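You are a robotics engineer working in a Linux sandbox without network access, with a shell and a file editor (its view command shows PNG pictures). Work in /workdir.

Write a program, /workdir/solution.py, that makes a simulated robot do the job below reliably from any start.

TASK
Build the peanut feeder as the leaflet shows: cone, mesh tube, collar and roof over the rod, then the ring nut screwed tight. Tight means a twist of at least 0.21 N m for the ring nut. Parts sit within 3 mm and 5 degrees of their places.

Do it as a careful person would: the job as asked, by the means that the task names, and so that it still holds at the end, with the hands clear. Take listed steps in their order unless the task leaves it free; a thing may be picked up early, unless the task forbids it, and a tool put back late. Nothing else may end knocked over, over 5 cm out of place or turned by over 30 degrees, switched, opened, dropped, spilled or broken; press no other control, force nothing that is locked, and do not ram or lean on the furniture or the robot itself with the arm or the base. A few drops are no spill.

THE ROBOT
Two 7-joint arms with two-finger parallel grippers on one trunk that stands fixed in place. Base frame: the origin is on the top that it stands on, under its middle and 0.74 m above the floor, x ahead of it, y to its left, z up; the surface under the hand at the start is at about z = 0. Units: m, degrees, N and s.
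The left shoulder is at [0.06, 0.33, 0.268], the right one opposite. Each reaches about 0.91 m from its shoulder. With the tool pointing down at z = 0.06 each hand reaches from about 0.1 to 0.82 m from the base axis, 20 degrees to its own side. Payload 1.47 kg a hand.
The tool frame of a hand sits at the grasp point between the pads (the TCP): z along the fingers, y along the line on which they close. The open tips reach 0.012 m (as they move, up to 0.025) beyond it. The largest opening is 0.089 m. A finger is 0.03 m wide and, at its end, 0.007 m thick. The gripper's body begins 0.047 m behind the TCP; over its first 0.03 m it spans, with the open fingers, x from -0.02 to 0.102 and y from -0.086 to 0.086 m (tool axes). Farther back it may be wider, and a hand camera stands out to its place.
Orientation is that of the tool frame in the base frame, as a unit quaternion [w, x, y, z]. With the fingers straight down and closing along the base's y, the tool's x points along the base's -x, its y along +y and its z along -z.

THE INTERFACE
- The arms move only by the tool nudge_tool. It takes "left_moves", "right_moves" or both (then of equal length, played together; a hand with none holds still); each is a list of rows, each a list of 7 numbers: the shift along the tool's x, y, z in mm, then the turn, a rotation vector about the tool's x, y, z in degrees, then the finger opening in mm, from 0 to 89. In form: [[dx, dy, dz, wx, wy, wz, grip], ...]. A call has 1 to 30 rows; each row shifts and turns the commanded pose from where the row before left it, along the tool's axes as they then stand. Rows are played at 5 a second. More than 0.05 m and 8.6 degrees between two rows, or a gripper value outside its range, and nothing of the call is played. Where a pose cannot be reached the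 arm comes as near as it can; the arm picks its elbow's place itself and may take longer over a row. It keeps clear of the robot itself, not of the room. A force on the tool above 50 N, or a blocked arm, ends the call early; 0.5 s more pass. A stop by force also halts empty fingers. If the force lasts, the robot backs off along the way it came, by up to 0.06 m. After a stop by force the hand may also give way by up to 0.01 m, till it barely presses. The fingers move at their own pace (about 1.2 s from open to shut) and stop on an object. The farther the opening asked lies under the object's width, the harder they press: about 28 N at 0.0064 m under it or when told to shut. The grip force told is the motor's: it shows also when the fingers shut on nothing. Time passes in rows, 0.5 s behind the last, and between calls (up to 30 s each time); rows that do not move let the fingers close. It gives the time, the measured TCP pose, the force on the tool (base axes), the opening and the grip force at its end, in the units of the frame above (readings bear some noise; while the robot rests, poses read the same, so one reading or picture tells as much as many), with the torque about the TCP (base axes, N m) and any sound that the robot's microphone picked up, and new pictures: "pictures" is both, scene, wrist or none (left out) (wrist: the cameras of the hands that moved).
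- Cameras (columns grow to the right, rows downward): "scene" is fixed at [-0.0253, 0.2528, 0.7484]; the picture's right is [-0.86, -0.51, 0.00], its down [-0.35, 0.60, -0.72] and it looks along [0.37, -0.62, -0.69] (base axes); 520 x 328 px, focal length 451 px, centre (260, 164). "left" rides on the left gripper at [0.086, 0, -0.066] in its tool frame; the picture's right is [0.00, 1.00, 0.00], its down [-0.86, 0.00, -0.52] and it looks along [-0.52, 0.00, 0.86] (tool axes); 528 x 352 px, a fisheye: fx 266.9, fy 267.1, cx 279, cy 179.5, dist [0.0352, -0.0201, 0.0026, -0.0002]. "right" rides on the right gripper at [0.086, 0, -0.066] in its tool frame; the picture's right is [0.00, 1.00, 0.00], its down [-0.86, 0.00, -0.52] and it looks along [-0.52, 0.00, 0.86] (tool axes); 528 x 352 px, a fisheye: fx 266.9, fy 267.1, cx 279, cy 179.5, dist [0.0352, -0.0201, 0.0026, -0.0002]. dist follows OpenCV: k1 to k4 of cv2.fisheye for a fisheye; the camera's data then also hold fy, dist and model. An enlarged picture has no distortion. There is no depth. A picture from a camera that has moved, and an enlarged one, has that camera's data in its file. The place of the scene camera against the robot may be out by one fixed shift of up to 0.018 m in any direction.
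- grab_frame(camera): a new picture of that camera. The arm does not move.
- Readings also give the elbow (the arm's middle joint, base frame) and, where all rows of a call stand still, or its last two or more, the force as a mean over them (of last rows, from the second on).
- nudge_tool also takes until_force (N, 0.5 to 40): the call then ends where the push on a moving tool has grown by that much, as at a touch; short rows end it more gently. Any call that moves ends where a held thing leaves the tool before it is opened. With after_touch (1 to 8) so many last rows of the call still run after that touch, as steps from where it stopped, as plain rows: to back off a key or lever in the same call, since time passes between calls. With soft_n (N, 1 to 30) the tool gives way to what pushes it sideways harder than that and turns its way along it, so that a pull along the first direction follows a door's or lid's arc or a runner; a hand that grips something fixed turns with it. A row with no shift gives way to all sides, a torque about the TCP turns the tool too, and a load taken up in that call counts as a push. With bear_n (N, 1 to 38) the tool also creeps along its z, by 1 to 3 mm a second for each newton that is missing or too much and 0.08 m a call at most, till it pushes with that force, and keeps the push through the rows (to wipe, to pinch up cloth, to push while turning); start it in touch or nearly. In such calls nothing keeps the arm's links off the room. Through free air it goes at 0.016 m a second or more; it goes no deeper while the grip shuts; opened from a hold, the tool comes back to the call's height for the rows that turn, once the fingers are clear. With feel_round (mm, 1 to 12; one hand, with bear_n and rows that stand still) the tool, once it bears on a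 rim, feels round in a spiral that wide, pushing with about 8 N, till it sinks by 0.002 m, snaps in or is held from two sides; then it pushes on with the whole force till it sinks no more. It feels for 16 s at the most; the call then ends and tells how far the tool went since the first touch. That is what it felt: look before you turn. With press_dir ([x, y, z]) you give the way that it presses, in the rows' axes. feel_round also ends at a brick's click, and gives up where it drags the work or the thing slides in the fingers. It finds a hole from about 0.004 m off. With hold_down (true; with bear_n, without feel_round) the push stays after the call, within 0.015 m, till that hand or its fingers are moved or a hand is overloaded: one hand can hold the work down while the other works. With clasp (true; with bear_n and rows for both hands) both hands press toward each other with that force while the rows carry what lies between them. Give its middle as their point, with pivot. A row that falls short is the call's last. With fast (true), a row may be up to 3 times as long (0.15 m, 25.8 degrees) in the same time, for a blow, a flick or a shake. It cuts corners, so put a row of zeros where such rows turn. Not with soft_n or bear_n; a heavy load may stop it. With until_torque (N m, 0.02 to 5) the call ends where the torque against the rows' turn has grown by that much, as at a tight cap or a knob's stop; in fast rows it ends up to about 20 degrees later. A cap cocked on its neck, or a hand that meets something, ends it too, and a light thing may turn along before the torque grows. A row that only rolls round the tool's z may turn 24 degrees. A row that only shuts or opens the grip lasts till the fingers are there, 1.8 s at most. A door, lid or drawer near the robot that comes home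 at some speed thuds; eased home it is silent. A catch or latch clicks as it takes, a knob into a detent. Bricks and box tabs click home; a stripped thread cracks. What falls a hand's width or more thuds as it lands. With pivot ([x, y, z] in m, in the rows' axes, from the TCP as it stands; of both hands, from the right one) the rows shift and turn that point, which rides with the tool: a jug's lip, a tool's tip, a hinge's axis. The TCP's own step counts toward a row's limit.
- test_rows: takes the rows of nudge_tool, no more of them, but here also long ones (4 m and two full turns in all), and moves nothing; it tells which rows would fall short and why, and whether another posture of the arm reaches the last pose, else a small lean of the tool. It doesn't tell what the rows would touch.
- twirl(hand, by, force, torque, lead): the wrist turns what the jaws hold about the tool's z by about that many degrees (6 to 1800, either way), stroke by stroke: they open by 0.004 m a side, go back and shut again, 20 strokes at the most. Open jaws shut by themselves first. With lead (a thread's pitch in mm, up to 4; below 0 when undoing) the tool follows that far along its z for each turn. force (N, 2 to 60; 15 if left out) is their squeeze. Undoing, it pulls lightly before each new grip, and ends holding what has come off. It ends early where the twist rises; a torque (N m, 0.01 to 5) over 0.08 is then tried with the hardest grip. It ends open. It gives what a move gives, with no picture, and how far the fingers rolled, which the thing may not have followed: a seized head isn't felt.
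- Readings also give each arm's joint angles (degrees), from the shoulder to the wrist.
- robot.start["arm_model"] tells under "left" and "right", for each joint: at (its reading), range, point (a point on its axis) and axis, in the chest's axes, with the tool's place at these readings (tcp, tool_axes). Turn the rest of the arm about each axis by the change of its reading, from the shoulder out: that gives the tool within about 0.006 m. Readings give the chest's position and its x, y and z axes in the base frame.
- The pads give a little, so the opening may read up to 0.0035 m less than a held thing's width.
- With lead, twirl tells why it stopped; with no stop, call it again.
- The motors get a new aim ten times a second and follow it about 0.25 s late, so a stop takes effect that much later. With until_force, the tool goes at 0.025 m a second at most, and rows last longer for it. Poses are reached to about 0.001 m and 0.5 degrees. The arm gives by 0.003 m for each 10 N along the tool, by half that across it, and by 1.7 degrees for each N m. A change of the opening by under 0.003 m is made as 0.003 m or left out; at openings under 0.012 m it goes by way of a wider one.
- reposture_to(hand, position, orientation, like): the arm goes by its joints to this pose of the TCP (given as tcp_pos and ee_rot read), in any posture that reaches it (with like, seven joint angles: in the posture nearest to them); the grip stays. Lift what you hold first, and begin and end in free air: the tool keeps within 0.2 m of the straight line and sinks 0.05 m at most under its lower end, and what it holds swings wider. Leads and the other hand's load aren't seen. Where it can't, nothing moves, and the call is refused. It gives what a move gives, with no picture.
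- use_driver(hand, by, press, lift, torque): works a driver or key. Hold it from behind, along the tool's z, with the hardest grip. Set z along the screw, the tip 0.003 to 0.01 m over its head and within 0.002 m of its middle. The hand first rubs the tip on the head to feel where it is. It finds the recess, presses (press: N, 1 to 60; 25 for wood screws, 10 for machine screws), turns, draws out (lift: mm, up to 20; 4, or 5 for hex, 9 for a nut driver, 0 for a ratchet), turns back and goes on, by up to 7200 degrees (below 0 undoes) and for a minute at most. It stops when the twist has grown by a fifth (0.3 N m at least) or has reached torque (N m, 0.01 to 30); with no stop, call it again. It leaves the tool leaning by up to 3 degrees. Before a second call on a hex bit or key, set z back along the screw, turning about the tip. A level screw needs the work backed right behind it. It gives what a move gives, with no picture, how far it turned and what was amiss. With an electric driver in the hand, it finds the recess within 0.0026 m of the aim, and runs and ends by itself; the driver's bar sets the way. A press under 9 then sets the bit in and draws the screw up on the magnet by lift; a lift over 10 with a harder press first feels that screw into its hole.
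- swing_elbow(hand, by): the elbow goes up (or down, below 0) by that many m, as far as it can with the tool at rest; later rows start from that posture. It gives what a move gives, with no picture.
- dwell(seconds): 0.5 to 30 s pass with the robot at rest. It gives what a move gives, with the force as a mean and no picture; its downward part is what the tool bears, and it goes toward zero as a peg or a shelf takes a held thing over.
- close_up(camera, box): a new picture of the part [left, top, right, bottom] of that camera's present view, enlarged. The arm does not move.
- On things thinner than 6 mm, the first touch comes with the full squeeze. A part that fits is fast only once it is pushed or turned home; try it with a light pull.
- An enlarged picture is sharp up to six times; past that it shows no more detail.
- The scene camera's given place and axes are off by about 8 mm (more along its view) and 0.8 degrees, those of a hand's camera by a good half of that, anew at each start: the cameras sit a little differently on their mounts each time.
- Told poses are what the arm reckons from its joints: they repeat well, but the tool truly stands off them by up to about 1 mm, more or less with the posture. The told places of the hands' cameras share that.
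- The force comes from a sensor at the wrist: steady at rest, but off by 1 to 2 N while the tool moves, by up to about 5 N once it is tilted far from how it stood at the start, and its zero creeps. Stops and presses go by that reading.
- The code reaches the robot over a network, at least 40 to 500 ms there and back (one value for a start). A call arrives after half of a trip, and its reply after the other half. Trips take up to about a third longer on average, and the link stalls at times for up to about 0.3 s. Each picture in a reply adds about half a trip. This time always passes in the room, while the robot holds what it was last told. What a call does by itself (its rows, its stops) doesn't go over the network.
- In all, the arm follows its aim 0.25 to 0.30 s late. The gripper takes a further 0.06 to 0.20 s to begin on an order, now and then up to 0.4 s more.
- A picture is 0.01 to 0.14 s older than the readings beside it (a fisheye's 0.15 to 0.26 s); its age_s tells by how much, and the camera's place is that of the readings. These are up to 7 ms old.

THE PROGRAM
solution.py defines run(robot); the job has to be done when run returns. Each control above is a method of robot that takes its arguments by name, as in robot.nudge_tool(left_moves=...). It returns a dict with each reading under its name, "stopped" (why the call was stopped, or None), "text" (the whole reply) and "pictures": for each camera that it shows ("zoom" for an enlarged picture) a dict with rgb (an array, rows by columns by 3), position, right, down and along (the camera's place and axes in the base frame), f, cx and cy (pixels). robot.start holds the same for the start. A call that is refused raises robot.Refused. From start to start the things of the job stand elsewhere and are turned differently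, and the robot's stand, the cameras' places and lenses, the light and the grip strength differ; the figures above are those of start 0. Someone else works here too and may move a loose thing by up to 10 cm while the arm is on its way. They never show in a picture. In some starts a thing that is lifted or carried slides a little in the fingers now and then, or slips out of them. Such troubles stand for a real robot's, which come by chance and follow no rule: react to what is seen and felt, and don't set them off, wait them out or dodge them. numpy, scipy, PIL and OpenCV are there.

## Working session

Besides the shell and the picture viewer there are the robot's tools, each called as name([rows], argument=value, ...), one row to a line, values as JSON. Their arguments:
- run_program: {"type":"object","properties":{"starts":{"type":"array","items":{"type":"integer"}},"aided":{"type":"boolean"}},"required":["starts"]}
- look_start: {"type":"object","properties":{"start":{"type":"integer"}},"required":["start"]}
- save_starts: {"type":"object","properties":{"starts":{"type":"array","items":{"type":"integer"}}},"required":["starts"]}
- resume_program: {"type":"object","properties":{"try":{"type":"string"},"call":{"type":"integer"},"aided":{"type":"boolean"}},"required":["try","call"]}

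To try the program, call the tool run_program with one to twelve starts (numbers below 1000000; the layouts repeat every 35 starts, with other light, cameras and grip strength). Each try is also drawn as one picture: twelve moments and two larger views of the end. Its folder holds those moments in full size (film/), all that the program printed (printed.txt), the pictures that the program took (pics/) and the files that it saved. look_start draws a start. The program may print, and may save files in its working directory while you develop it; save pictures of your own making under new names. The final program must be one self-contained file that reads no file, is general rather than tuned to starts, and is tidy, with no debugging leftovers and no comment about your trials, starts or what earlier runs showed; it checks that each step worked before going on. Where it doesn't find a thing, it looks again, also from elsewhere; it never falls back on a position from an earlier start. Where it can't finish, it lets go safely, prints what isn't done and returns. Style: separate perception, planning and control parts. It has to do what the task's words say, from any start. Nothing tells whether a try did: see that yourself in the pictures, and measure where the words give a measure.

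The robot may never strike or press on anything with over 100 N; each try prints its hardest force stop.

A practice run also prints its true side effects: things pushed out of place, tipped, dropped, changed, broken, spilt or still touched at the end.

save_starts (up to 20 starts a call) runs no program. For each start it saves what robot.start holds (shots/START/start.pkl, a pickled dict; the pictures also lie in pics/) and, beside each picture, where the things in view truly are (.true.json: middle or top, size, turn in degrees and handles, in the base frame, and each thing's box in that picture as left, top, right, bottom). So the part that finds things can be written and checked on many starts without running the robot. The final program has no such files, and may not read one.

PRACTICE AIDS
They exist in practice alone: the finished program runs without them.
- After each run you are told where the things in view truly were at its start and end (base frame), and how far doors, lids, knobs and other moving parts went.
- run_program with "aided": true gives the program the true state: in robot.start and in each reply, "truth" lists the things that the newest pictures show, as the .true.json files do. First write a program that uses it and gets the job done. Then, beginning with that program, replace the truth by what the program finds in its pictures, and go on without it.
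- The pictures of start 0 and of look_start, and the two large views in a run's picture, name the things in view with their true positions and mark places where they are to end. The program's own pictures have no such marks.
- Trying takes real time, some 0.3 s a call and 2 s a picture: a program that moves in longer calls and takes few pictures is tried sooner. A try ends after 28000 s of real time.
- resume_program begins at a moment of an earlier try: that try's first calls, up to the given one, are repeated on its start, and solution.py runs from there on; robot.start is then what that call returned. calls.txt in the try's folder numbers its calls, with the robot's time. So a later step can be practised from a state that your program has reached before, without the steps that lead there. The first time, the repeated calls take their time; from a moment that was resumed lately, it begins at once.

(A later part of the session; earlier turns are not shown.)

```bash
cd /workdir && cat src/20_camera.py src/30_fit.py
```

```text
# ----------------------------------------------------------------------------------------------
# Perception: pictures and colours
# ----------------------------------------------------------------------------------------------

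class Lens:
    """Pinhole or fisheye projection between camera axes and pixels."""

    def __init__(self, data):
        self.f = np.array([data["f"], data.get("fy", data["f"])])
        self.c = np.array([data["cx"], data["cy"]])
        self.k = np.array(data["dist"]) if data.get("model") == "fisheye" else None
        self.size = np.array(data["rgb"].shape[1::-1])

    def project(self, q):
        if self.k is None:
            return q[..., :2] / np.maximum(q[..., 2:], 1e-3) * self.f + self.c
        r = np.hypot(q[..., 0], q[..., 1]) + 1e-12
        t = np.arctan2(r, q[..., 2])
        d = t * np.polyval([*self.k[::-1], 1.0], np.minimum(t, 1.5) ** 2)
        return q[..., :2] * (d / r)[..., None] * self.f + self.c

    def shows(self, uv, border=2):
        inside = np.all((uv > border) & (uv < self.size - 1 - border), axis=-1)
        if self.k is None:
            return inside
        return inside & (np.linalg.norm((uv - self.c) / self.f, axis=-1) < FISHEYE_FIELD)


def log_colours(rgb, blur):
    """Per pixel: red against green, blue against yellow, and brightness, all as logarithms."""
    r, g, b = cv2.split(np.log(cv2.GaussianBlur(rgb.astype(np.float32), (0, 0), blur) + 6))
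    return np.dstack([r - g, b - (r + g) / 2, (r + g + b) / 3])


def wood_colour(rgb):
    """The table's colour in a picture that shows a good deal of it."""
    c = log_colours(rgb, 1.0)
    return np.median(c[(c[..., 0] > 0.05) & (c[..., 1] < -0.25) & (c[..., 2] > 3.6)], axis=0)


def likeness(c, material):
    """How much (0 to 1) log colours, taken relative to the table's, look like a material."""
    red, blue, bright = c[..., 0], c[..., 1], c[..., 2]
    if material == "wood":
        return ramp(np.hypot(1.4 * red, blue), 0.2, 0.1) * ramp(bright, -2.0, -1.6)
    if material == "green":
        return ramp(red, -0.25, -0.45) * ramp(blue, 0.1, 0.25)
    if material == "yellow":
        return ramp(blue, -0.6, -1.0)
    if material == "brass":
        return ramp(blue, -0.1, -0.3) * ramp(red, -0.2, -0.1)
    grey = ramp(blue, 0.05, 0.2) * ramp(red + 0.3 * blue, -0.2, -0.12)
    if material == "steel":
        return grey * ramp(bright, -1.2, -0.8)
    if material == "paper":
        return grey * ramp(bright, -0.9, -0.5)
    return np.maximum(grey * ramp(bright, 0.0, -0.4), ramp(bright, -1.4, -1.9) * ramp(red, -0.45, -0.3))


class Picture:
    """A picture, the camera's told place, and the correction of that place."""

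    def __init__(self, data, mount, wood):
        self.lens = Lens(data)
        axes = np.array([data["right"], data["down"], data["along"]], float).T
        self.told = Frame(np.array(data["position"], float), Rotation.from_matrix(axes).as_matrix())
        self.camera = self.told @ mount
        self.rgb = data["rgb"]
        self.smooth = cv2.GaussianBlur(self.rgb.astype(np.float32), (0, 0), 0.8)
        self.colours = log_colours(self.rgb, 0.8) - wood
        self.hidden_by = []

    def project(self, points):
        return self.lens.project(self.camera.inner(points))

    def pixel_size(self, point):
        return max(self.camera.inner(point)[2], 0.03) / self.lens.f[0]

    def sample(self, image, uv):
        uv = uv.astype(np.float32)
        return cv2.remap(image, uv[..., 0], uv[..., 1], cv2.INTER_LINEAR, borderMode=cv2.BORDER_REPLICATE)


# ----------------------------------------------------------------------------------------------
# Perception: fitting a shape's outline to a picture
# ----------------------------------------------------------------------------------------------

@dataclass
class Edges:
    """Outline points (in the shape's frame) with the pixels at which they were found."""
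    points: np.ndarray
    normals: np.ndarray
    pixels: np.ndarray
    weights: np.ndarray
    in_view: float

    def misses(self, lens, in_camera):
        """Signed distances, in pixels, between the placed outline and what was found."""
        return np.sum((lens.project(in_camera.outer(self.points)) - self.pixels) * self.normals, axis=1)


def visible_outline(picture, shape, place):
    """The outline's unhidden points, their pixels and image normals, and their share of the whole."""
    points, outward = shape.outline(place.inner(picture.camera.p))
    world = place.outer(points)
    uv = picture.project(world)
    normals = unit(picture.project(place.outer(points + 1e-4 * outward)) - uv)
    seen = picture.lens.shows(uv, 4)
    for other, frame in picture.hidden_by:
        seen &= ~other.hides(frame.inner(picture.camera.p), frame.inner(world))
    return points[seen], uv[seen], normals[seen], seen.mean()


def edge_strength(picture, material, uv, normals, reach):
    """Along each normal: offsets in pixels, and how strongly the material ends there."""
    offsets = np.arange(-reach - 3, reach + 3.01, 0.5)
    c = picture.sample(picture.colours, uv[:, None] + offsets[:, None] * normals[:, None])
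    rgb = picture.sample(picture.smooth, uv[:, None] + offsets[:, None] * normals[:, None])
    like = likeness(c, material)
    inside, outside = like[:, :-12], like[:, 12:]
    step = np.linalg.norm(rgb[:, 8:-4] - rgb[:, 4:-8], axis=-1)
    step /= np.linalg.norm(rgb, axis=-1).mean(axis=1, keepdims=True) + 30
    return offsets[6:-6], step, np.clip(inside - 0.8 * outside, 0, 1)


def find_edges(picture, shape, place, reach):
    """Look for the shape's outline within `reach` metres of where `place` puts it."""
    points, uv, normals, in_view = visible_outline(picture, shape, place)
    if len(points) < 12:
        raise Trouble(f"the {shape.name} is out of view")
    reach = max(np.ceil(reach / picture.pixel_size(place.p)), 3)
    offsets, step, ends = edge_strength(picture, shape.material, uv, normals, reach)
    peak = (step[:, 1:-1] >= step[:, :-2]) & (step[:, 1:-1] > step[:, 2:])
    score = peak * np.sqrt(step[:, 1:-1]) * ends[:, 1:-1]
    best = np.argmax(score * (1 - 0.4 * np.abs(offsets[1:-1]) / reach), axis=1)
    row = np.arange(len(points))
    a, b, c = (step[row, best + k] for k in range(3))
    offset = offsets[best + 1] + 0.5 * np.clip(0.5 * (a - c) / np.minimum(a - 2 * b + c, -1e-9), -1, 1)
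    return Edges(points, normals, uv + offset[:, None] * normals, ramp(score[row, best], 0.03, 0.15), in_view)


def solve_robustly(residuals, priors, tolerance):
    """Least squares that gives little weight to edges missed by more than `tolerance` pixels."""
    def softened(x):
        misses, weights = residuals(x)
        ratio = misses / tolerance
        return np.concatenate([weights * np.sign(ratio) * np.sqrt(np.log1p(ratio ** 2)), x / priors])

    return least_squares(softened, np.zeros(len(priors)), x_scale=priors, method="lm", max_nfev=400).x
```

```bash
cd /workdir && cat dev/base.py dev/log.py dev/kin.py dev/lib.py dev/mont.py dev/dims0.py
```

```text
import numpy as np, cv2, pickle, json, time
from scipy.spatial.transform import Rotation as Rot

def quat_mat(q):
    return Rot.from_quat([q[1], q[2], q[3], q[0]]).as_matrix()
def mat_quat(R):
    q = Rot.from_matrix(R).as_quat(); return [float(q[3]), float(q[0]), float(q[1]), float(q[2])]
def tool_rot(yaw, lean):
    y, l = np.radians([yaw, lean])
    c, s = np.cos(l), np.sin(l)
    return Rot.from_rotvec([0, 0, y]).as_matrix() @ np.array([[c, 0, -s], [0, -1, 0], [-s, 0, -c]])

class View:
    def __init__(s, pic):
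        s.rgb = pic['rgb']; s.pos = np.array(pic['position'], float)
        s.R = Rot.from_matrix(np.array([pic['right'], pic['down'], pic['along']], float).T).as_matrix()
        s.f = np.array([pic['f'], pic.get('fy', pic['f'])]); s.c = np.array([pic['cx'], pic['cy']])
        s.k = np.array(pic['dist']) if pic.get('model') == 'fisheye' else None
    def project(s, P):
        q = (np.asarray(P, float) - s.pos) @ s.R
        if s.k is None:
            return q[..., :2] / q[..., 2:] * s.f + s.c
        r = np.hypot(q[..., 0], q[..., 1]) + 1e-12
        t = np.arctan2(r, q[..., 2]); t2 = t * t
        d = t * (1 + t2 * (s.k[0] + t2 * (s.k[1] + t2 * (s.k[2] + t2 * s.k[3]))))
        return q[..., :2] * (d / r)[..., None] * s.f + s.c
    def rays(s, uv):
        m = (np.asarray(uv, float) - s.c) / s.f
        if s.k is None:
            q = np.concatenate([m, np.ones(m.shape[:-1] + (1,))], -1); q /= np.linalg.norm(q, axis=-1, keepdims=True)
        else:
            d = np.hypot(m[..., 0], m[..., 1]) + 1e-12; t = d.copy()
            for _ in range(8):
                t2 = t * t; t = d / (1 + t2 * (s.k[0] + t2 * (s.k[1] + t2 * (s.k[2] + t2 * s.k[3]))))
            q = np.concatenate([m * (np.sin(t) / d)[..., None], np.cos(t)[..., None]], -1)
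        return q @ s.R.T
    def on_plane(s, uv, z=0):
        d = s.rays(uv); return s.pos + d * ((z - s.pos[2]) / d[..., 2:])

class Arm:
    def __init__(s, robot, side):
        s.robot, s.side = robot, side; s.take(robot.start); s.grip = 89 if s.width > .08 else 0
    def take(s, r):
        s.r = r; k = s.side
        s.p = np.array(r[k + '_tcp_pos']); s.R = quat_mat(r[k + '_ee_rot']); s.q = np.array(r[k + '_joint angles'])
        s.F = np.array(r[k + '_contact_force']); s.T = np.array(r[k + '_ft_torque']); s.width = r[k + '_grip_width']
        return r
    def play(s, rows, **kw):
        for i in range(0, len(rows), 30):
            r = s.take(s.robot.nudge_tool(**{s.side + '_moves': [[float(x) for x in w] for w in rows[i:i + 30]]}, **kw))
            if r['stopped']: print('STOP', r['stopped']); break
        return r
    def rows(s, poses):
        p, R, out = s.p, s.R, []
        for p2, R2 in poses:
            out.append([*(R.T @ (p2 - p) * 1000), *np.degrees(Rot.from_matrix(R.T @ R2).as_rotvec()), s.grip]); p, R = p2, R2
        return out
    def go(s, p, R=None, step=.035, turn=7, **kw):
        p = np.array(p, float); R = s.R if R is None else R
        w = Rot.from_matrix(s.R.T @ R).as_rotvec()
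        n = max(1, int(np.ceil(max(np.linalg.norm(p - s.p) / step, np.degrees(np.linalg.norm(w)) / turn))))
        return s.play(s.rows([(s.p + (p - s.p) * t, s.R @ Rot.from_rotvec(w * t).as_matrix()) for t in np.arange(1, n + 1) / n]), **kw)
    def fingers(s, g, n=1):
        s.grip = g; return s.play([[0] * 6 + [g]] * n)
    def tell(s, tag=''):
        print(tag, 'p', s.p.round(4).tolist(), 'q', s.q.tolist(), 'F', s.F.tolist(), 'T', s.T.tolist(), 'w', s.width, s.r[s.side + '_finger_force'])

class Logged:
    """dev only: keeps every reply"""
    def __init__(s, robot):
        s._r = robot; s.start = robot.start; s.Refused = robot.Refused; s.log = [('start', {}, robot.start)]
    def __getattr__(s, name):
        def call(**kw):
            r = getattr(s._r, name)(**kw); s.log.append((name, kw, r)); return r
        return call
    def save(s):
        pickle.dump(s.log, open('log.pkl', 'wb'))
def truth_of(r):
    return {t['name']: t for t in r['truth']}
def look(arm, P, size):
    robot = arm.robot
    pic = robot.grab_frame(camera=arm.side)['pictures'][arm.side]
    return zoom(arm, View(pic), P, size)
def zoom(arm, v, P, size):
    uv = v.project(P); h = size / np.linalg.norm(P - v.pos) * 267 / 2
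    box = [int(max(0, uv[0] - 1.5 * h)), int(max(0, uv[1] - h)), int(min(528, uv[0] + 1.5 * h)), int(min(352, uv[1] + h))]
    r = arm.robot.close_up(camera=arm.side, box=box)
    return r
def cam_view(arm):
    Rc = np.array([[0, -.8553, -.5183], [1, 0, 0], [0, -.5183, .8553]])
    C = arm.R @ Rc
    return View(dict(rgb=None, position=arm.p + arm.R @ [.0865, 0, -.0663], right=C[:, 0], down=C[:, 1], along=C[:, 2], f=266.9, fy=267.1, cx=279, cy=179.5, model='fisheye', dist=[0.0352, -0.0201, 0.0026, -0.0002]))
def aim(P, yaw, lean, dist):
    R = tool_rot(yaw, lean)
    return np.array(P) - R @ np.array([-.5183, 0, .8553]) * dist - R @ [.0865, 0, -.0663], R
def run(robot):
    robot = Logged(robot)
    try:
        main(robot)
    finally:
        robot.save()
import sys;sys.path.insert(0,'dev')
from base import *
class Kin:
    def __init__(s, start, side):
        m = start['arm_model'][side]; c = np.array(start['chest position'])
        s.q0 = np.radians(m['at']); s.pt = np.array(m['point']) + c; s.ax = np.array(m['axis']); s.ax /= np.linalg.norm(s.ax, axis=1, keepdims=True)
        s.tcp = np.array(m['tcp']) + c; s.R0 = Rot.from_matrix(np.array(m['tool_axes']).T).as_matrix()
    def fk(s, q):
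        R, t = np.eye(3), np.zeros(3); P, A, F = [], [], []
        for i in range(7):
            P.append(R @ s.pt[i] + t); A.append(R @ s.ax[i])
            Ri = Rot.from_rotvec(s.ax[i] * (q[i] - s.q0[i])).as_matrix()
            t = t + R @ (s.pt[i] - Ri @ s.pt[i]); R = R @ Ri; F.append((R, t))
        p = R @ s.tcp + t; P, A = np.array(P), np.array(A)
        return p, R @ s.R0, np.vstack([np.cross(A, p - P).T, A.T]), P, A
    def step(s, q, p, R, W=np.ones(7), pull=None):
        for it in range(4):
            p0, R0, J, _, _ = s.fk(q)
            e = np.r_[p - p0, Rot.from_matrix(R @ R0.T).as_rotvec()]
            Ji = (J * W).T @ np.linalg.inv((J * W) @ J.T + 1e-6 * np.eye(6))
            q = q + Ji @ e
            if pull is not None and it == 0: q = q + (np.eye(7) - Ji @ J) @ pull(q)
        return q
if __name__=='__main__':
    np.set_printoptions(precision=4,suppress=True,linewidth=150)
    log=pickle.load(open('runs/005_start27/log.pkl','rb'))
    K=Kin(log[0][2],'right')
    p,R,J,P,A=K.fk(np.zeros(7)); print(p,R,P,A,sep='\n')
    S=[(n,np.array(r['right_tcp_pos']),quat_mat(r['right_ee_rot']),np.radians(r['right_joint angles'])) for n,kw,r in log if 'right_tcp_pos' in r]
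    print('fk err',np.max([np.abs(K.fk(q)[0]-p) for n,p,R,q in S],0))
    q=S[0][3]
    for i,(a,b) in enumerate(zip(S,S[1:])):
        if b[0]=='swing_elbow': q=b[3];continue
        w=Rot.from_matrix(a[2].T@b[2]).as_rotvec()
        for t in (1/3,2/3,1): q=K.step(q,a[1]+(b[1]-a[1])*t,a[2]@Rot.from_rotvec(w*t).as_matrix())
        if i%5==0: print(i,np.degrees(b[3]).round(0),np.degrees(q-b[3]).round(1))
import glob,pickle,json,sys,time
sys.path.insert(0,'/workdir/dev')
from mont import mont
FISHEYE_FIELD=1.05
for _f in sorted(glob.glob('/workdir/src/*.py')): exec(compile(open(_f).read(),_f,'exec'))
np.set_printoptions(precision=4,suppress=True,linewidth=170)
def gam(i,g=.6): return (255*(i/255.)**g).astype(np.uint8)[...,::-1].copy()
import sys,cv2,numpy as np
def mont(files,out,cols,scale=1.0,labels=None):
    ims=[cv2.imread(f) if isinstance(f,str) else f for f in files]
    ims=[cv2.resize(i,None,fx=scale,fy=scale,interpolation=cv2.INTER_AREA if scale<1 else cv2.INTER_CUBIC) for i in ims]
    h=max(i.shape[0] for i in ims);w=max(i.shape[1] for i in ims)
    rows=(len(ims)+cols-1)//cols
    M=np.zeros((rows*h,cols*w,3),np.uint8)
    for k,i in enumerate(ims):
        i=i.copy()
        cv2.putText(i,str(labels[k] if labels else k),(4,16),0,.55,(0,255,255),1,cv2.LINE_AA)
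        M[k//cols*h:k//cols*h+i.shape[0],k%cols*w:k%cols*w+i.shape[1]]=i
    cv2.imwrite(out,M)
if __name__=='__main__':
    mont(sys.argv[4:],sys.argv[1],int(sys.argv[2]),float(sys.argv[3]),[f.split('/')[-1][:-4] for f in sys.argv[4:]])
exec(open('/workdir/dev/dimfit.py').read())
log=pickle.load(open('runs/004_start0/log.pkl','rb'))
wood=wood_colour(log[0][2]['pictures']['right']['rgb'])
P={i:Picture(log[i][2]['pictures']['zoom'],Frame(np.zeros(3)),wood) for i in (34,38,42,46,50,54,58,62,66,70,71,72)}
S=[.002,.002,.0003,1e-4,1e-4,1e-4]
at=lambda x,y:{0:(Frame(np.array([x,y,0])),S)}
objs=[dict(make=dish,dims=[52,54,14,70.5,10,2],sig=[1e-3]*6,obs=[(P[i],0) for i in (62,66,72)],places=at(.183,-.13)),
dict(make=roof,dims=[56,2,12,20,36],sig=[1e-3]*5,obs=[(P[i],0) for i in (46,50)],places=at(.381,-.498)),
dict(make=collar,dims=[25,6,29,10,8.5,24],sig=[1e-3]*6,obs=[(P[i],0) for i in (38,42)],places=at(.25,-.485))]
m,_=dimfit(objs[1:],np.zeros(6),[.012,.008,.004])
objs[0]['sig']=[1]*6;objs[1]['sig']=[1,1,1,1,.1];objs[2]['sig']=[1,1,1,1,1,.1]
m,ims=dimfit(objs,m,[.004,.003,.002,.001])
mont(ims,'dev/a.png',4,.8)
```

```bash
cd /workdir && cat dev/dimfit.py dev/caps.py dev/rect.py dev/tab.py; python3 dev/tab.py; cat shots/0/pics/000_scene.true.json | head -60
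```

```text
exec(open('/workdir/dev/lib.py').read())
def signed(shape,points):
    rz=np.stack([np.hypot(points[...,0],points[...,1]),points[...,2]],-1); r,z=shape.profile.T
    corners=np.vstack([[0,z[0]],shape.profile,[0,z[-1]]]); d=np.full(points.shape[:-1],np.inf)
    for a,b in zip(corners,corners[1:]):
        t=np.clip((rz-a)@(b-a)/((b-a)@(b-a)+1e-18),0,1); d=np.minimum(d,np.linalg.norm(rz-a-t[...,None]*(b-a),axis=-1))
    d[rz[...,0]<np.interp(rz[...,1],z,r,left=0,right=0)]*=-1
    for m,ax,R,w in shape.rings:
        al=(points-m)@ax; ac=np.linalg.norm(points-m-al[...,None]*ax,axis=-1); d=np.minimum(d,np.hypot(ac-R,al)-w)
    return d
def rays(lens,uv):
    m=(uv-lens.c)/lens.f; return unit(np.c_[m,np.ones(len(m))])
def draw(pic,shape,place,e=None,g=.6):
    im=gam(pic.rgb,g)
    pts,uv,n,_=visible_outline(pic,shape,place)
    for u in uv: cv2.circle(im,tuple(np.round(u*8).astype(int)),8,(0,0,255),-1,cv2.LINE_AA,3)
    if e is not None:
        for u,w in zip(e.pixels,e.weights):
            if w>.3: cv2.circle(im,tuple(np.round(u*8).astype(int)),8,(255,0,0),-1,cv2.LINE_AA,3)
    return im
def mountf(x): return Frame(x[:3],turn(x[3:6]))
def dimfit(objs,mount,reaches,free_mount=True,show=None):
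    """objs: dict(make, dims, sig, obs=[(picture, placekey)], places={key:(Frame,sig6)})"""
    for reach in reaches:
        E=[]
        for o in objs:
            sh=o['make'](*o['dims'])
            for pic,k in o['obs']:
                pic.camera=pic.told@mountf(mount); e=find_edges(pic,sh,o['places'][k][0],reach)
                depth=np.linalg.norm(o['places'][k][0].outer(e.points)-pic.camera.p,axis=1)
                E.append((o,pic,k,e,rays(pic.lens,e.pixels),depth))
        sig=[.01]*3+[1]*3 if free_mount else [1e-7]*6
        for o in objs:
            o['i']=len(sig); sig+=list(o['sig']); o['j']={}
            for k,(F,s) in o['places'].items(): o['j'][k]=len(sig); sig+=list(s)
        sig=np.array(sig,float)
        def state(x,o,k):
            F=o['places'][k][0]; j=o['j'][k]; return Frame(F.p+x[j:j+3],turn(x[j+3:j+6])@F.R)
        tt=np.linspace(-.003,.003,41)
        def res(x,split=False):
            out=[];W=[]
            for o,pic,k,e,ray,depth in E:
                sh=o['make'](*(np.array(o['dims'])+x[o['i']:o['i']+len(o['dims'])]))
                C=state(x,o,k).inverse()@pic.told@mountf(mount+x[:6])
                dep=np.linalg.norm(e.points-C.p,axis=1)
                X=C.p+(ray@C.R.T)[:,None]*(dep[:,None]+tt)[...,None]
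                out.append(signed(sh,X).min(1)/dep*pic.lens.f[0]); W.append(e.weights)
            return (out,W) if split else (np.concatenate(out),np.concatenate(W))
        x=solve_robustly(res,sig,max(.7,reach*500))
        out,W=res(x,True)
        mount=mount+x[:6]
        for o in objs:
            o['dims']=list(np.array(o['dims'])+x[o['i']:o['i']+len(o['dims'])])
            o['places']={k:(state(x,o,k),o['places'][k][1]) for k in o['places']}
    print('mount',mount, 'med miss',[round(float(np.median(np.abs(a[w>.3]))),2) for a,w in zip(out,W)])
    for o in objs: print(o['make'](*o['dims']).name,np.round(o['dims'],2),[(F.p,round(F.tilt,2)) for F,_ in o['places'].values()])
    ims=[]
    for o,pic,k,e,_,_ in E:
        pic.camera=pic.told@mountf(mount); ims.append(draw(pic,o['make'](*o['dims']),o['places'][k][0]))
    return mount,ims
dish=lambda R0,R1,h,pr,pz,w:Shape('dish','green',[(R0,0),(R1,h)],[((0,0,pz),(0,0,1),pr,w)])
roof=lambda R,t,r,z,H:Shape('roof','green',[(R,0),(R,t),(r,z),(r,H)])
collar=lambda p,z0,R,z1,r,H:Shape('collar','black',[(p,0),(p,z0),(R,z0+.01),(R,z1),(r,z1+.01),(r,H)])
cone=lambda R,t,r,z,H:Shape('cone','yellow',[(R,0),(R,t),(r,z),(r,H)])
nut=lambda r,h,c,R,w:Shape('nut','brass',[(r,0),(r,h)],[((0,0,c),(0,1,0),R,w)])
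tube=lambda R,H:Shape('tube','steel',[(R,0),(R,H)])
import sys;sys.path.insert(0,'dev')
from kin import *
from mont import mont
def frames(K,q):
    R,t=np.eye(3),np.zeros(3);F=[(R,t)]
    for i in range(7):
        Ri=Rot.from_rotvec(K.ax[i]*(q[i]-K.q0[i])).as_matrix(); t=t+R@(K.pt[i]-Ri@K.pt[i]);R=R@Ri;F.append((R,t))
    return F
C=[(0,(0,0,0),(0,0,.268),.048),
(1,(0,0,.268),(0,.08,.268),.05),
(2,(0,.08,.268),(0,.08,.37),.045),(2,(0,.08,.37),(0,0,.39),.045),(2,(0,0,.39),(0,0,.47),.044),
(3,(0,0,.47),(.0525,0,.561),.048),
(4,(.0525,0,.561),(.0525,-.085,.561),.046),(4,(.0525,-.085,.561),(-.025,-.085,.65),.044),(4,(-.025,-.085,.65),(-.025,0,.66),.044),(4,(-.025,0,.66),(-.025,0,.74),.044),
(5,(-.025,0,.74),(-.025,-.075,.82),.034),(5,(-.025,-.075,.82),(-.025,-.075,.9035),.034),(5,(-.025,-.06,.9035),(-.025,0,.9035),.044),
(6,(-.025,0,.9035),(-.101,0,.88),.044),(6,(-.101,0,.88),(-.101,0,1.0),.042)]
def draw(im,v,d,side,q):
    K=Kin(d,side); F0=frames(K,np.zeros(7)); F=frames(K,np.radians(q))
    for j,(i,a,b,r) in enumerate(C):
        P=np.linspace(a,b,12)*[1,1 if side=='right' else -1,1]+[.06,-.33 if side=='right' else .33,0]
        P=((P-F0[i][1])@F0[i][0])@F[i][0].T+F[i][1]
        m=np.zeros(im.shape[:2],np.uint8)
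        for p in P:
            n=p-v.pos;
            if n@v.R[:,2]<.1: continue
            n/=np.linalg.norm(n);u=np.cross(n,[0,0,1]);u/=np.linalg.norm(u);w=np.cross(n,u);t=np.linspace(0,6.283,24)[:,None]
            cv2.fillPoly(m,[np.round(v.project(p+r*(np.cos(t)*u+np.sin(t)*w))).astype(np.int32)],1)
        cv2.drawContours(im,cv2.findContours(m,0,1)[0],-1,[(0,0,0),(0,0,255),(255,0,0),(0,160,0),(255,0,255),(0,160,255),(200,200,0)][i],1)
ims=[]
for s in (15,22,27,4,21):
    d=pickle.load(open(f'shots/{s}/start.pkl','rb')); v=View(d['pictures']['scene']); im=v.rgb[...,::-1].copy()
    for side in ('left','right'): draw(im,v,d,side,d[side+'_joint angles'])
    ims.append(im)
log=pickle.load(open('runs/004_start0/log.pkl','rb'))
v=View(log[77][2]['pictures']['left']); im=(255*(v.rgb/255.)**.6).astype(np.uint8)[...,::-1].copy(); draw(im,v,log[0][2],'right',log[76][2]['right_joint angles']); ims.append(im)
mont(ims,'dev/a.png',3,1)
import sys;sys.path.insert(0,'dev')
from base import *
from mont import mont
ims=[]
S=[int(a) for a in sys.argv[1:]]
for s in S:
    d=pickle.load(open(f'shots/{s}/start.pkl','rb'))
    X,Y=np.meshgrid(np.arange(.8,-.15,-.003),np.arange(.35,-1.0,-.003),indexing='ij')
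    P=np.stack([X,Y,0*X],-1)
    out=np.zeros(X.shape+(3,),np.uint8)
    for c in ['scene','left','right']:
        v=View(d['pictures'][c]); uv=v.project(P).astype(np.float32)
        im=cv2.remap(v.rgb,uv[...,0],uv[...,1],cv2.INTER_LINEAR)
        m=(im.min(-1)>8)
        if c=='right': m&=Y<-.25
        if c=='left': m&=Y>-.25
        out[m]=im[m]
    out=out[...,::-1].copy()
    for x in np.arange(-.1,.8,.1): cv2.line(out,(0,int((.8-x)/.003)),(450,int((.8-x)/.003)),(255,0,0) if abs(x)>.01 else (0,0,255),1)
    for y in np.arange(-.9,.35,.1): cv2.line(out,(int((.35-y)/.003),0),(int((.35-y)/.003),400),(255,0,0) if abs(y)>.01 else (0,0,255),1)
    ims.append(out)
mont(ims,'dev/a.png',4,1,S)
import json,glob,pickle
import numpy as np
N=['feeder dish','feeder cone','mesh tube','tube collar','feeder roof','ring nut','peanut feeder leaflet']
for s in range(35):
    T={}
    for c in ['scene','left','right']:
        for t in json.load(open(f'shots/{s}/pics/000_{c}.true.json'))['things']:
            T.setdefault(t['name'],t)
    d=pickle.load(open(f'shots/{s}/start.pkl','rb'))
    o=f'{s:2d} '
    for n in N:
        t=T.get(n)
        o+= (n.split()[-1][:4]+' %.3f %.3f'%tuple(t['centre'][:2])+'|') if t else n[-7:]+' NONE|'
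    print(o, T.get('ring nut',{}).get('yaw'),T.get('ring nut',{}).get('tilt'),T.get(N[-1],{}).get('yaw'))
    print('     ',d['left_tcp_pos'],d['right_tcp_pos'],d['pictures']['scene']['position'],[(n,t['centre'][:2]) for n,t in T.items() if n not in N], {tuple(T[n]['size']) for n in N[:5] if n in T}-{(0.145, 0.145, 0.158),(0.046, 0.046, 0.033),(0.056, 0.056, 0.11),(0.058, 0.058, 0.024),(0.112, 0.112, 0.036)} or '',T['feeder dish']['foot_top_z'])
 0 dish 0.183 -0.130|cone 0.331 -0.283|tube 0.380 -0.130|coll 0.250 -0.485|roof 0.381 -0.498|nut 0.372 -0.394|leaf 0.628 -0.221| 63.0 104 -95.0
      [0.4628, -0.0115, 0.2647] [0.4378, -0.4682, 0.2877] [-0.0253  0.2528  0.7484] [('bending jig leaflet', [0.639, 0.35])]  [0.0, 0.158]
 1 dish 0.298 -0.292|cone 0.292 -0.075|tube 0.142 -0.151|coll 0.073 -0.434|roof 0.469 -0.511|nut 0.443 -0.356|leaf 0.629 -0.206| -176.0 104 -94.0
      [0.3849, -0.0721, 0.3457] [0.4133, -0.489, 0.3153] [-0.2035  0.3106  0.6074] []  [0.0, 0.158]
 2 dish 0.409 -0.332|cone 0.297 -0.199|tube 0.206 -0.047|coll 0.217 -0.297|roof 0.439 -0.589|nut 0.253 -0.564|leaflet NONE| -139.0 104 None
      [0.3859, -0.0672, 0.3371] [0.1528, -0.6087, 0.3274] [-0.0314  0.1128  0.8435] []  [0.0, 0.158]
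 3 dish 0.183 -0.182|cone 0.383 -0.266|tube 0.342 -0.173|coll 0.342 -0.579|roof 0.423 -0.398|nut 0.253 -0.571|leaf 0.635 -0.188| 8.0 104 -92.0
      [0.4628, -0.0061, 0.3166] [0.3479, -0.4516, 0.3516] [-0.2351  0.2362  0.6426] []  [0.0, 0.158]
 4 dish 0.329 -0.457|cone 0.436 -0.278|tube 0.307 -0.207|coll 0.197 -0.447|roof 0.227 -0.604|nut 0.369 -0.575|leaf 0.597 -0.314| 72.0 104 -90.0
      [0.4911, -0.0295, 0.3015] [0.0663, -0.6237, 0.261] [-0.097   0.4561  1.0024] [('bending jig leaflet', [0.589, 0.25])]  [0.0, 0.158]
 5 dish 0.400 -0.401|cone 0.250 -0.169|tube 0.417 -0.234|coll 0.423 -0.606|roof 0.196 -0.392|nut 0.286 -0.668|leaf 0.640 -0.291| -117.0 104 -89.0
      [0.3876, -0.0568, 0.284] [0.0661, -0.6236, 0.3523] [0.0234 0.1009 0.8162] [('bending jig leaflet', [0.639, 0.25])]  [0.0, 0.158]
 6 dish 0.299 -0.196|cone 0.359 -0.058|tube 0.082 -0.092|coll 0.198 -0.455|roof 0.363 -0.453|nut 0.298 -0.321|leaf 0.585 -0.191| -93.0 104 -89.0
      [0.5204, -0.0114, 0.2807] [0.2665, -0.3785, 0.2496] [0.0231 0.281  0.8303] []  [0.0, 0.158]
 7 dish 0.295 -0.325|cone 0.244 -0.120|tube 0.451 -0.135|coll 0.139 -0.492|roof 0.332 -0.603|nut 0.179 -0.405|leaf 0.521 -0.420| -168.0 104 -90.0
      [0.3861, -0.066, 0.2937] [0.0666, -0.624, 0.3522] [-0.2629  0.3759  0.8544] [('bending jig leaflet', [0.539, 0.25])]  [0.0, 0.158]
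 8 dish 0.382 -0.354|cone 0.133 -0.081|tube 0.340 -0.163|coll 0.193 -0.516|roof 0.353 -0.584|nut 0.454 -0.707|leaf 0.609 -0.320| 50.0 104 -88.0
      [0.4613, -0.0379, 0.2225] [0.1526, -0.6086, 0.3517] [0.0135 0.2465 0.6329] [('bending jig leaflet', [0.639, 0.25])]  [0.0, 0.158]
 9 dish 0.256 -0.100|cone 0.406 -0.020|tube 0.447 -0.138|coll 0.177 -0.309|roof 0.350 -0.325|nut 0.468 -0.242|leaf 0.609 -0.173| 2.0 104 -91.0
      [0.3864, -0.0607, 0.321] [0.402, -0.423, 0.3526] [-0.001   0.2515  0.739 ] []  [0.0, 0.158]
10 dish 0.391 -0.220|cone 0.220 -0.138|tube 0.426 -0.077|coll 0.241 -0.304|roof 0.379 -0.396|nut 0.241 -0.497|leaf 0.625 -0.251| 9.0 104 -91.0
      [0.4601, -0.0459, 0.2225] [0.4, -0.501, 0.2917] [0.1586 0.1351 0.7571] []  [0.0, 0.158]
11 dish 0.400 -0.228|cone 0.183 0.042|tube 0.220 -0.061|coll 0.242 -0.207|roof 0.395 -0.448|nut 0.234 -0.376|leaf 0.619 -0.110| -88.0 104 -91.0
      [0.4539, -0.0897, 0.2601] [0.3495, -0.4306, 0.3523] [-0.0868 -0.0348  0.7671] []  [0.0, 0.158]
12 dish 0.295 -0.160|cone 0.534 0.125|tube 0.222 -0.002|coll 0.241 -0.404|roof 0.373 -0.375|nut 0.223 -0.316|leaf 0.564 -0.159| -114.0 104 -87.0
      [0.4629, -0.0123, 0.3187] [0.3386, -0.4345, 0.3241] [-0.0649  0.2617  0.8784] []  [0.0, 0.158]
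13 dish 0.358 -0.472|cone 0.245 -0.217|tube 0.374 -0.264|coll 0.193 -0.299|roof 0.155 -0.506|nut 0.230 -0.615|leaf 0.584 -0.310| 110.0 104 -86.0
      [0.4621, -0.0178, 0.3072] [0.1527, -0.6089, 0.283] [-0.2542  0.5281  0.8858] [('bending jig leaflet', [0.589, 0.3])]  [0.0, 0.158]
14 dish 0.423 -0.560|cone 0.339 -0.069|tube 0.213 -0.197|coll 0.326 -0.234|roof 0.208 -0.325|nut 0.415 -0.287|leaf 0.617 -0.224| 43.0 104 -89.0
      [0.4602, -0.0471, 0.2221] [0.3881, -0.413, 0.2979] [-0.08    0.2425  0.6747] []  [0.0, 0.158]
15 dish 0.247 -0.356|cone 0.426 -0.446|tube 0.308 -0.198|coll 0.391 -0.704|roof 0.287 -0.564|nut 0.169 -0.531|leaf 0.589 -0.400| 65.0 104 -90.0
      [0.4559, -0.0813, 0.2682] [0.0661, -0.6236, 0.2755] [ 0.0717 -0.6632  0.9506] [('bending jig leaflet', [0.589, 0.2])]  [0.0, 0.158]
16 dish 0.361 -0.350|cone 0.208 -0.279|tube 0.427 -0.115|coll 0.183 -0.390|roof 0.508 -0.508|nut 0.282 -0.537|leaf 0.606 -0.193| 116.0 104 -94.0
      [0.4617, -0.0303, 0.2839] [0.3463, -0.5022, 0.2983] [0.0153 0.2209 0.645 ] []  [0.0, 0.158]
17 dish 0.220 -0.362|cone 0.159 -0.213|tube 0.420 -0.259|coll 0.322 -0.192|roof 0.440 -0.547|nut 0.419 -0.331|leaf 0.585 -0.214| -176.0 104 -89.0
      [0.3854, -0.0686, 0.3502] [0.3629, -0.4634, 0.3184] [-0.1013  0.2512  0.6169] []  [0.0, 0.158]
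18 dish 0.396 -0.231|cone 0.212 -0.390|tube 0.181 -0.093|coll 0.249 -0.534|roof 0.435 -0.534|nut 0.383 -0.370|leaf 0.618 -0.366| 40.0 104 -88.0
      [0.3884, -0.0469, 0.3068] [0.1529, -0.6081, 0.3097] [-0.1934  0.2058  0.6203] []  [0.0, 0.158]
19 dish 0.432 -0.309|cone 0.382 -0.177|tube 0.258 -0.226|coll 0.144 -0.419|roof 0.334 -0.483|nut 0.177 -0.269|leaf 0.632 -0.302| -163.0 104 -86.0
      [0.3902, -0.0319, 0.3027] [0.4138, -0.4894, 0.267] [0.0532 0.2034 0.7325] []  [0.0, 0.158]
20 dish 0.376 -0.474|cone 0.231 -0.235|tube 0.392 -0.299|coll 0.365 -0.674|roof 0.159 -0.480|nut 0.441 -0.607|leaf 0.605 -0.264| -110.0 104 -88.0
      [0.4628, -0.0023, 0.3499] [0.0666, -0.6238, 0.3038] [0.054  0.2253 0.8372] [('bending jig leaflet', [0.639, 0.2])]  [0.0, 0.158]
21 dish 0.233 -0.273|cone 0.294 -0.085|tube 0.395 -0.129|coll 0.171 -0.090|roof 0.447 -0.394|nut 0.450 -0.252|leaf 0.640 -0.133| 31.0 104 -90.0
      [0.4629, -0.0036, 0.3209] [0.2936, -0.4428, 0.2856] [ 0.1112 -0.2961  0.9853] []  [0.0, 0.158]
22 dish 0.188 -0.229|cone 0.146 0.026|tube 0.230 -0.018|coll 0.420 -0.115|roof 0.386 -0.282|nut 0.165 -0.382|leaf 0.599 -0.050| -149.0 104 -90.0
      [0.4625, -0.0076, 0.2959] [0.2788, -0.3698, 0.2623] [-0.0347 -0.0197  1.3235] []  [0.0, 0.158]
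23 dish 0.228 -0.303|cone 0.444 -0.003|tube 0.413 -0.153|coll 0.074 -0.495|roof 0.386 -0.544|nut 0.261 -0.526|leaf 0.595 -0.259| -20.0 104 -89.0
      [0.4625, -0.0225, 0.3008] [0.3794, -0.5163, 0.2953] [-0.1419  0.3036  0.6544] [('bending jig leaflet', [0.589, 0.35])]  [0.0, 0.158]
24 dish 0.221 -0.071|cone 0.482 -0.175|tube 0.392 -0.170|coll 0.311 -0.463|roof 0.268 -0.241|nut 0.385 -0.292|leaf 0.639 -0.121| 50.0 104 -90.0
      [0.4602, -0.0501, 0.222] [0.3204, -0.4306, 0.2794] [-0.0801  0.2171  0.7989] []  [0.0, 0.158]
25 dish 0.349 -0.166|cone 0.422 -0.020|tube 0.499 -0.209|coll 0.253 -0.322|roof 0.184 -0.496|nut 0.433 -0.428|leaf 0.645 -0.241| -47.0 104 -91.0
      [0.4542, -0.0871, 0.2775] [0.3872, -0.4181, 0.3137] [ 0.0953 -0.1883  0.9799] []  [0.0, 0.158]
26 dish 0.172 -0.139|cone 0.372 -0.265|tube 0.454 -0.137|coll 0.240 -0.304|roof 0.354 -0.597|nut 0.483 -0.498|leaf 0.640 -0.280| -171.0 104 -89.0
      [0.4559, -0.0794, 0.2515] [0.3441, -0.4263, 0.3525] [-0.0121  0.2575  0.6815] []  [0.0, 0.158]
27 dish 0.277 -0.544|cone 0.054 -0.421|tube 0.286 -0.285|coll 0.214 -0.400|roof 0.057 -0.547|nut 0.398 -0.750|leaf 0.507 -0.395| -11.0 104 -84.0
      [0.4616, -0.0356, 0.2223] [0.068, -0.7299, 0.3003] [ 0.0125 -0.6946  1.0448] [('bending jig leaflet', [0.539, 0.15]), ('brass roller', [0.35, 0.286]), ('bending pin', [0.215, 0.258])]  [0.0, 0.158]
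28 dish 0.405 -0.405|cone 0.212 -0.223|tube 0.393 -0.262|coll 0.271 -0.660|roof 0.386 -0.581|nut 0.233 -0.587|leaf 0.636 -0.336| 66.0 104 -89.0
      [0.3888, -0.0497, 0.3187] [0.066, -0.6236, 0.323] [ 0.151  -0.3074  0.9621] []  [0.0, 0.158]
29 dish 0.433 -0.102|cone 0.214 0.003|tube 0.473 0.037|coll 0.218 -0.108|roof 0.335 -0.314|nut 0.205 -0.309|leaf 0.638 -0.144| -150.0 104 -91.0
      [0.3862, 0.0645, 0.3443] [0.4587, -0.4062, 0.3122] [ 0.1425 -0.1564  0.9074] []  [0.0, 0.158]
30 dish 0.313 -0.396|cone 0.188 -0.181|tube 0.367 -0.247|coll 0.172 -0.413|roof 0.280 -0.583|nut 0.168 -0.515|leaf 0.539 -0.300| -178.0 104 -90.0
      [0.4597, -0.0529, 0.2226] [0.1527, -0.6087, 0.3517] [-0.1866  0.3354  0.9904] [('bending jig leaflet', [0.539, 0.3])]  [0.0, 0.158]
31 dish 0.384 -0.411|cone 0.190 -0.357|tube 0.346 -0.178|coll 0.213 -0.566|roof 0.482 -0.583|nut 0.263 -0.269|leaf 0.598 -0.276| 137.0 104 -86.0
      [0.4603, -0.0466, 0.2512] [0.0662, -0.6238, 0.3013] [-0.1051  0.1735  0.6485] [('bending jig leaflet', [0.639, 0.25])]  [0.0, 0.158]
32 dish 0.424 -0.365|cone 0.445 -0.172|tube 0.252 -0.286|coll 0.303 -0.635|roof 0.178 -0.478|nut 0.483 -0.603|leaflet NONE| 99.0 104 None
      [0.3893, -0.0413, 0.3278] [0.066, -0.6237, 0.2944] [-0.2856  0.4987  0.7617] []  [0.0, 0.158]
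33 dish 0.411 -0.341|cone 0.257 -0.108|tube 0.432 -0.193|coll 0.205 -0.374|roof 0.355 -0.522|nut 0.221 -0.467|leaf 0.631 -0.305| -10.0 104 -87.0
      [0.3853, -0.0695, 0.3281] [0.2934, -0.4386, 0.3123] [0.1036 0.0697 0.7517] []  [0.0, 0.158]
34 dish 0.243 -0.356|cone 0.269 -0.147|tube 0.093 -0.161|coll 0.367 -0.515|roof 0.243 -0.553|nut 0.433 -0.598|leaf 0.568 -0.221| 119.0 104 -94.0
      [0.4568, -0.0725, 0.222] [0.3615, -0.3929, 0.3204] [-0.1581  0.2819  0.6922] []  [0.0, 0.158]
{"time_s": 0.0, "things": [{"name": "feeder dish", "centre": [0.183, -0.13, 0.079], "size": [0.145, 0.145, 0.158], "yaw": 11.0, "tilt": 0, "foot_top_z": [0.0, 0.158], "box": [238, 243, 317, 328]}, {"name": "feeder cone", "centre": [0.331, -0.283, 0.017], "size": [0.046, 0.046, 0.033], "yaw": 124.0, "tilt": 0, "foot_top_z": [0.0, 0.033], "box": [241, 196, 262, 217]}, {"name": "mesh tube", "centre": [0.38, -0.13, 0.055], "size": [0.056, 0.056, 0.11], "yaw": 133.0, "tilt": 0, "foot_top_z": [0.0, 0.11], "box": [168, 204, 205, 262]}, {"name": "tube collar", "centre": [0.25, -0.485, 0.012], "size": [0.058, 0.058, 0.024], "yaw": 93.0, "tilt": 0, "foot_top_z": [0.0, 0.024], "box": [314, 154, 339, 173]}, {"name": "feeder roof", "centre": [0.381, -0.498, 0.018], "size": [0.112, 0.112, 0.036], "yaw": -177.0, "tilt": 0, "foot_top_z": [0.0, 0.036], "box": [258, 130, 302, 160]}, {"name": "ring nut", "centre": [0.372, -0.394, 0.007], "size": [0.032, 0.018, 0.04], "yaw": 63.0, "tilt": 104, "foot_top_z": [-0.007, 0.02], "box": [255, 165, 270, 176]}, {"name": "peanut feeder leaflet", "centre": [0.628, -0.221, 0.133], "size": [0.42, 0.193, 0.265], "yaw": -95.0, "tilt": 0, "foot_top_z": [0.0, 0.265], "box": [4, 30, 218, 259]}, {"name": "bending jig leaflet", "centre": [0.639, 0.35, 0.133], "size": [0.42, 0.193,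 0.265], "yaw": -90.0, "tilt": 0, "foot_top_z": [0.0, 0.265]}]}
```

View /workdir/start0/pics/000_scene.png

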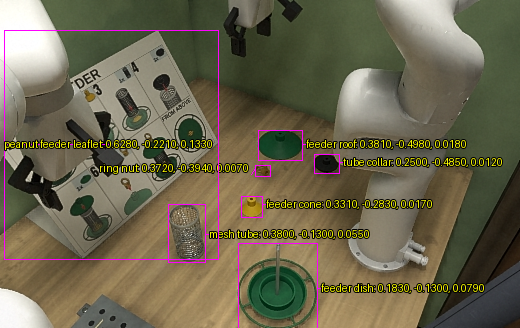

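```bash
cd /workdir && ls runs/003_start17/pics runs/004_start0/pics; cat runs/004_start0/printed.txt | tail -30 | cut -c1-400; python3 - <<'E'
import pickle
d=pickle.load(open('shots/0/start.pkl','rb'))
print(d.keys()); print(d['arm_model']['right']); print(d['text'][:3000])
E
```

```text
runs/003_start17/pics:
000_left.json
000_left.png
000_right.json
000_right.png
000_scene.json
000_scene.png
001_zoom.json
001_zoom.png
002_zoom.json
002_zoom.png
003_zoom.json
003_zoom.png
004_zoom.json
004_zoom.png
005_zoom.json
005_zoom.png
006_zoom.json
006_zoom.png
007_zoom.json
007_zoom.png
008_zoom.json
008_zoom.png
009_zoom.json
009_zoom.png
010_zoom.json
010_zoom.png

runs/004_start0/pics:
000_left.json
000_left.png
000_right.json
000_right.png
000_scene.json
000_scene.png
011_zoom.json
011_zoom.png
016_zoom.json
016_zoom.png
020_zoom.json
020_zoom.png
025_zoom.json
025_zoom.png
029_zoom.json
029_zoom.png
034_zoom.json
034_zoom.png
039_zoom.json
039_zoom.png
044_zoom.json
044_zoom.png
049_zoom.json
049_zoom.png
054_zoom.json
054_zoom.png
059_zoom.json
059_zoom.png
064_zoom.json
064_zoom.png
069_zoom.json
069_zoom.png
074_zoom.json
074_zoom.png
079_zoom.json
079_zoom.png
084_zoom.json
084_zoom.png
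085_zoom.json
085_zoom.png
086_zoom.json
086_zoom.png
089_right.json
089_right.png
092_left.json
092_left.png
093_zoom.json
093_zoom.png
094_zoom.json
094_zoom.png
096_zoom.json
096_zoom.png
099_zoom.json
099_zoom.png
101_zoom.json
101_zoom.png
102_right.json
102_right.png
105_zoom.json
105_zoom.png
STOP stopped in row 1 (right hand): the arm was blocked (forearm on something outside); the commanded pose is now the measured one
STOP stopped in row 2 (right hand): the arm was blocked (forearm on something outside); the commanded pose is now the measured one
STOP stopped in row 2 (right hand): the arm was blocked (forearm on something outside); the commanded pose is now the measured one
STOP stopped in row 4 (right hand): the arm was blocked (forearm on something outside); the commanded pose is now the measured one
touch 89 p [0.2229, -0.3384, 0.0688] q [32.1, -64.2, -46.8, 181.1, -48.5, 69.2, -50.0] F [0.6, -0.2, -0.3] T [0.02, 0.09, 0.0] w 0.0888 0.0
STOP stopped in row 1 (right hand): the arm was blocked (forearm on something outside); the commanded pose is now the measured one
time: 164.2
left_tcp_pos: [0.2997, 0.0802, 0.3802]
left_ee_rot: [0.35, 0.615, 0.615, -0.348]
left_contact_force: [0.2, -0.3, -0.6]
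left_ft_torque: [-0.06, 0.02, -0.03]
left_grip_width: 0.0888
left_finger_force: 0.1
left_joint angles: [1.4, -48.5, 7.6, 148.8, 65.9, 79.9, 83.5]
left_elbow: [-0.1251, 0.3268, 0.5011]
right_tcp_pos: [0.2229, -0.3384, 0.0688]
right_ee_rot: [0.003, 0.745, 0.665, -0.051]
right_contact_force: [0.6, -0.2, -0.3]
right_ft_torque: [0.02, 0.09, 0.0]
right_grip_width: 0.0888
right_finger_force: 0.0
right_joint angles: [32.1, -64.2, -46.8, 181.1, -48.5, 69.2, -50.0]
right_elbow: [-0.13, -0.4938, 0.4279]
right joints allow a turn about the tool's z of: [220.0, -70.0]
the right forearm leant on something, up to 47 N
chest position: [0.0001, 0.0002, 0.2679]
chest axes: [[1.0, 0.0001, -0.0002], [-0.0001, 1.0, -0.0002], [0.0002, 0.0002, 1.0]]
hardest press of base, trunk or arm so far: 122 N
stops so far: 17
stopped in row 4 (right hand): the arm was blocked (forearm on something outside); the commanded pose is now the measured one
dict_keys(['stopped', 'text', 'time', 'left_tcp_pos', 'left_ee_rot', 'left_contact_force', 'left_ft_torque', 'left_grip_width', 'left_finger_force', 'left_joint angles', 'left_elbow', 'right_tcp_pos', 'right_ee_rot', 'right_contact_force', 'right_ft_torque', 'right_grip_width', 'right_finger_force', 'right_joint angles', 'right_elbow', 'chest position', 'chest axes', 'pictures', 'arm_model'])
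{'at': [-71.86, -21.74, 44.47, 121.96, 15.62, 74.46, 146.21], 'range': [[-175.0, 175.0], [-116.0, 118.0], [-175.0, 175.0], [-3.0, 181.0], [-175.0, 175.0], [-95.0, 178.0], [-175.0, 175.0]], 'point': [[0.06, -0.33, 0.0], [0.06, -0.33, 0.0], [0.0262, -0.2269, 0.2722], [0.072, -0.2485, 0.2861], [0.3745, -0.4257, 0.2664], [0.3745, -0.4257, 0.2664], [0.4377, -0.468, 0.1694]], 'axis': [[0.0, 0.0, 1.0], [0.9503, 0.3113, 0.0], [-0.1153, 0.3519, 0.9289], [0.4756, 0.8405, -0.2594], [0.8009, -0.5357, -0.2675], [0.556, 0.8312, -0.0001], [0.0003, -0.0003, -1.0]], 'slides': [False, False, False, False, False, False, False], 'tcp': [0.4378, -0.4681, 0.0196], 'tool_axes': [[-1.0, -0.0002, -0.0003], [-0.0002, 1.0, -0.0003], [0.0003, -0.0003, -1.0]]}
time: 0.0
left_tcp_pos: [0.4628, -0.0115, 0.2647]
left_ee_rot: [0.0, 0.0, 1.0, 0.0]
left_contact_force: [0.0, 0.0, 0.0]
left_ft_torque: [0.0, 0.0, 0.0]
left_grip_width: 0.0888
left_finger_force: 0.0
left_joint angles: [25.6, 10.4, 16.2, 98.6, -3.0, 71.4, -137.6]
left_elbow: [0.1462, 0.273, 0.5471]
right_tcp_pos: [0.4378, -0.4682, 0.2877]
right_ee_rot: [0.0, 0.0, 1.0, 0.0]
right_contact_force: [0.0, 0.0, 0.0]
right_ft_torque: [0.0, 0.0, 0.0]
right_grip_width: 0.0888
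right_finger_force: 0.1
right_joint angles: [-71.9, -21.7, 44.5, 122.0, 15.6, 74.5, 146.2]
right_elbow: [0.072, -0.2489, 0.554]
chest position: [0.0, 0.0001, 0.2679]
chest axes: [[1.0, 0.0, 0.0], [0.0, 1.0, 0.0], [0.0, 0.0, 1.0]]
```

```bash
cd /workdir && rm -f dev/a.png; python3 dev/mont.py dev/a.png 5 0.6 runs/003_start17/pics/0{01,02,03,04,05,06,07,08,09,10}_zoom.png
```

```text
(no output)
```

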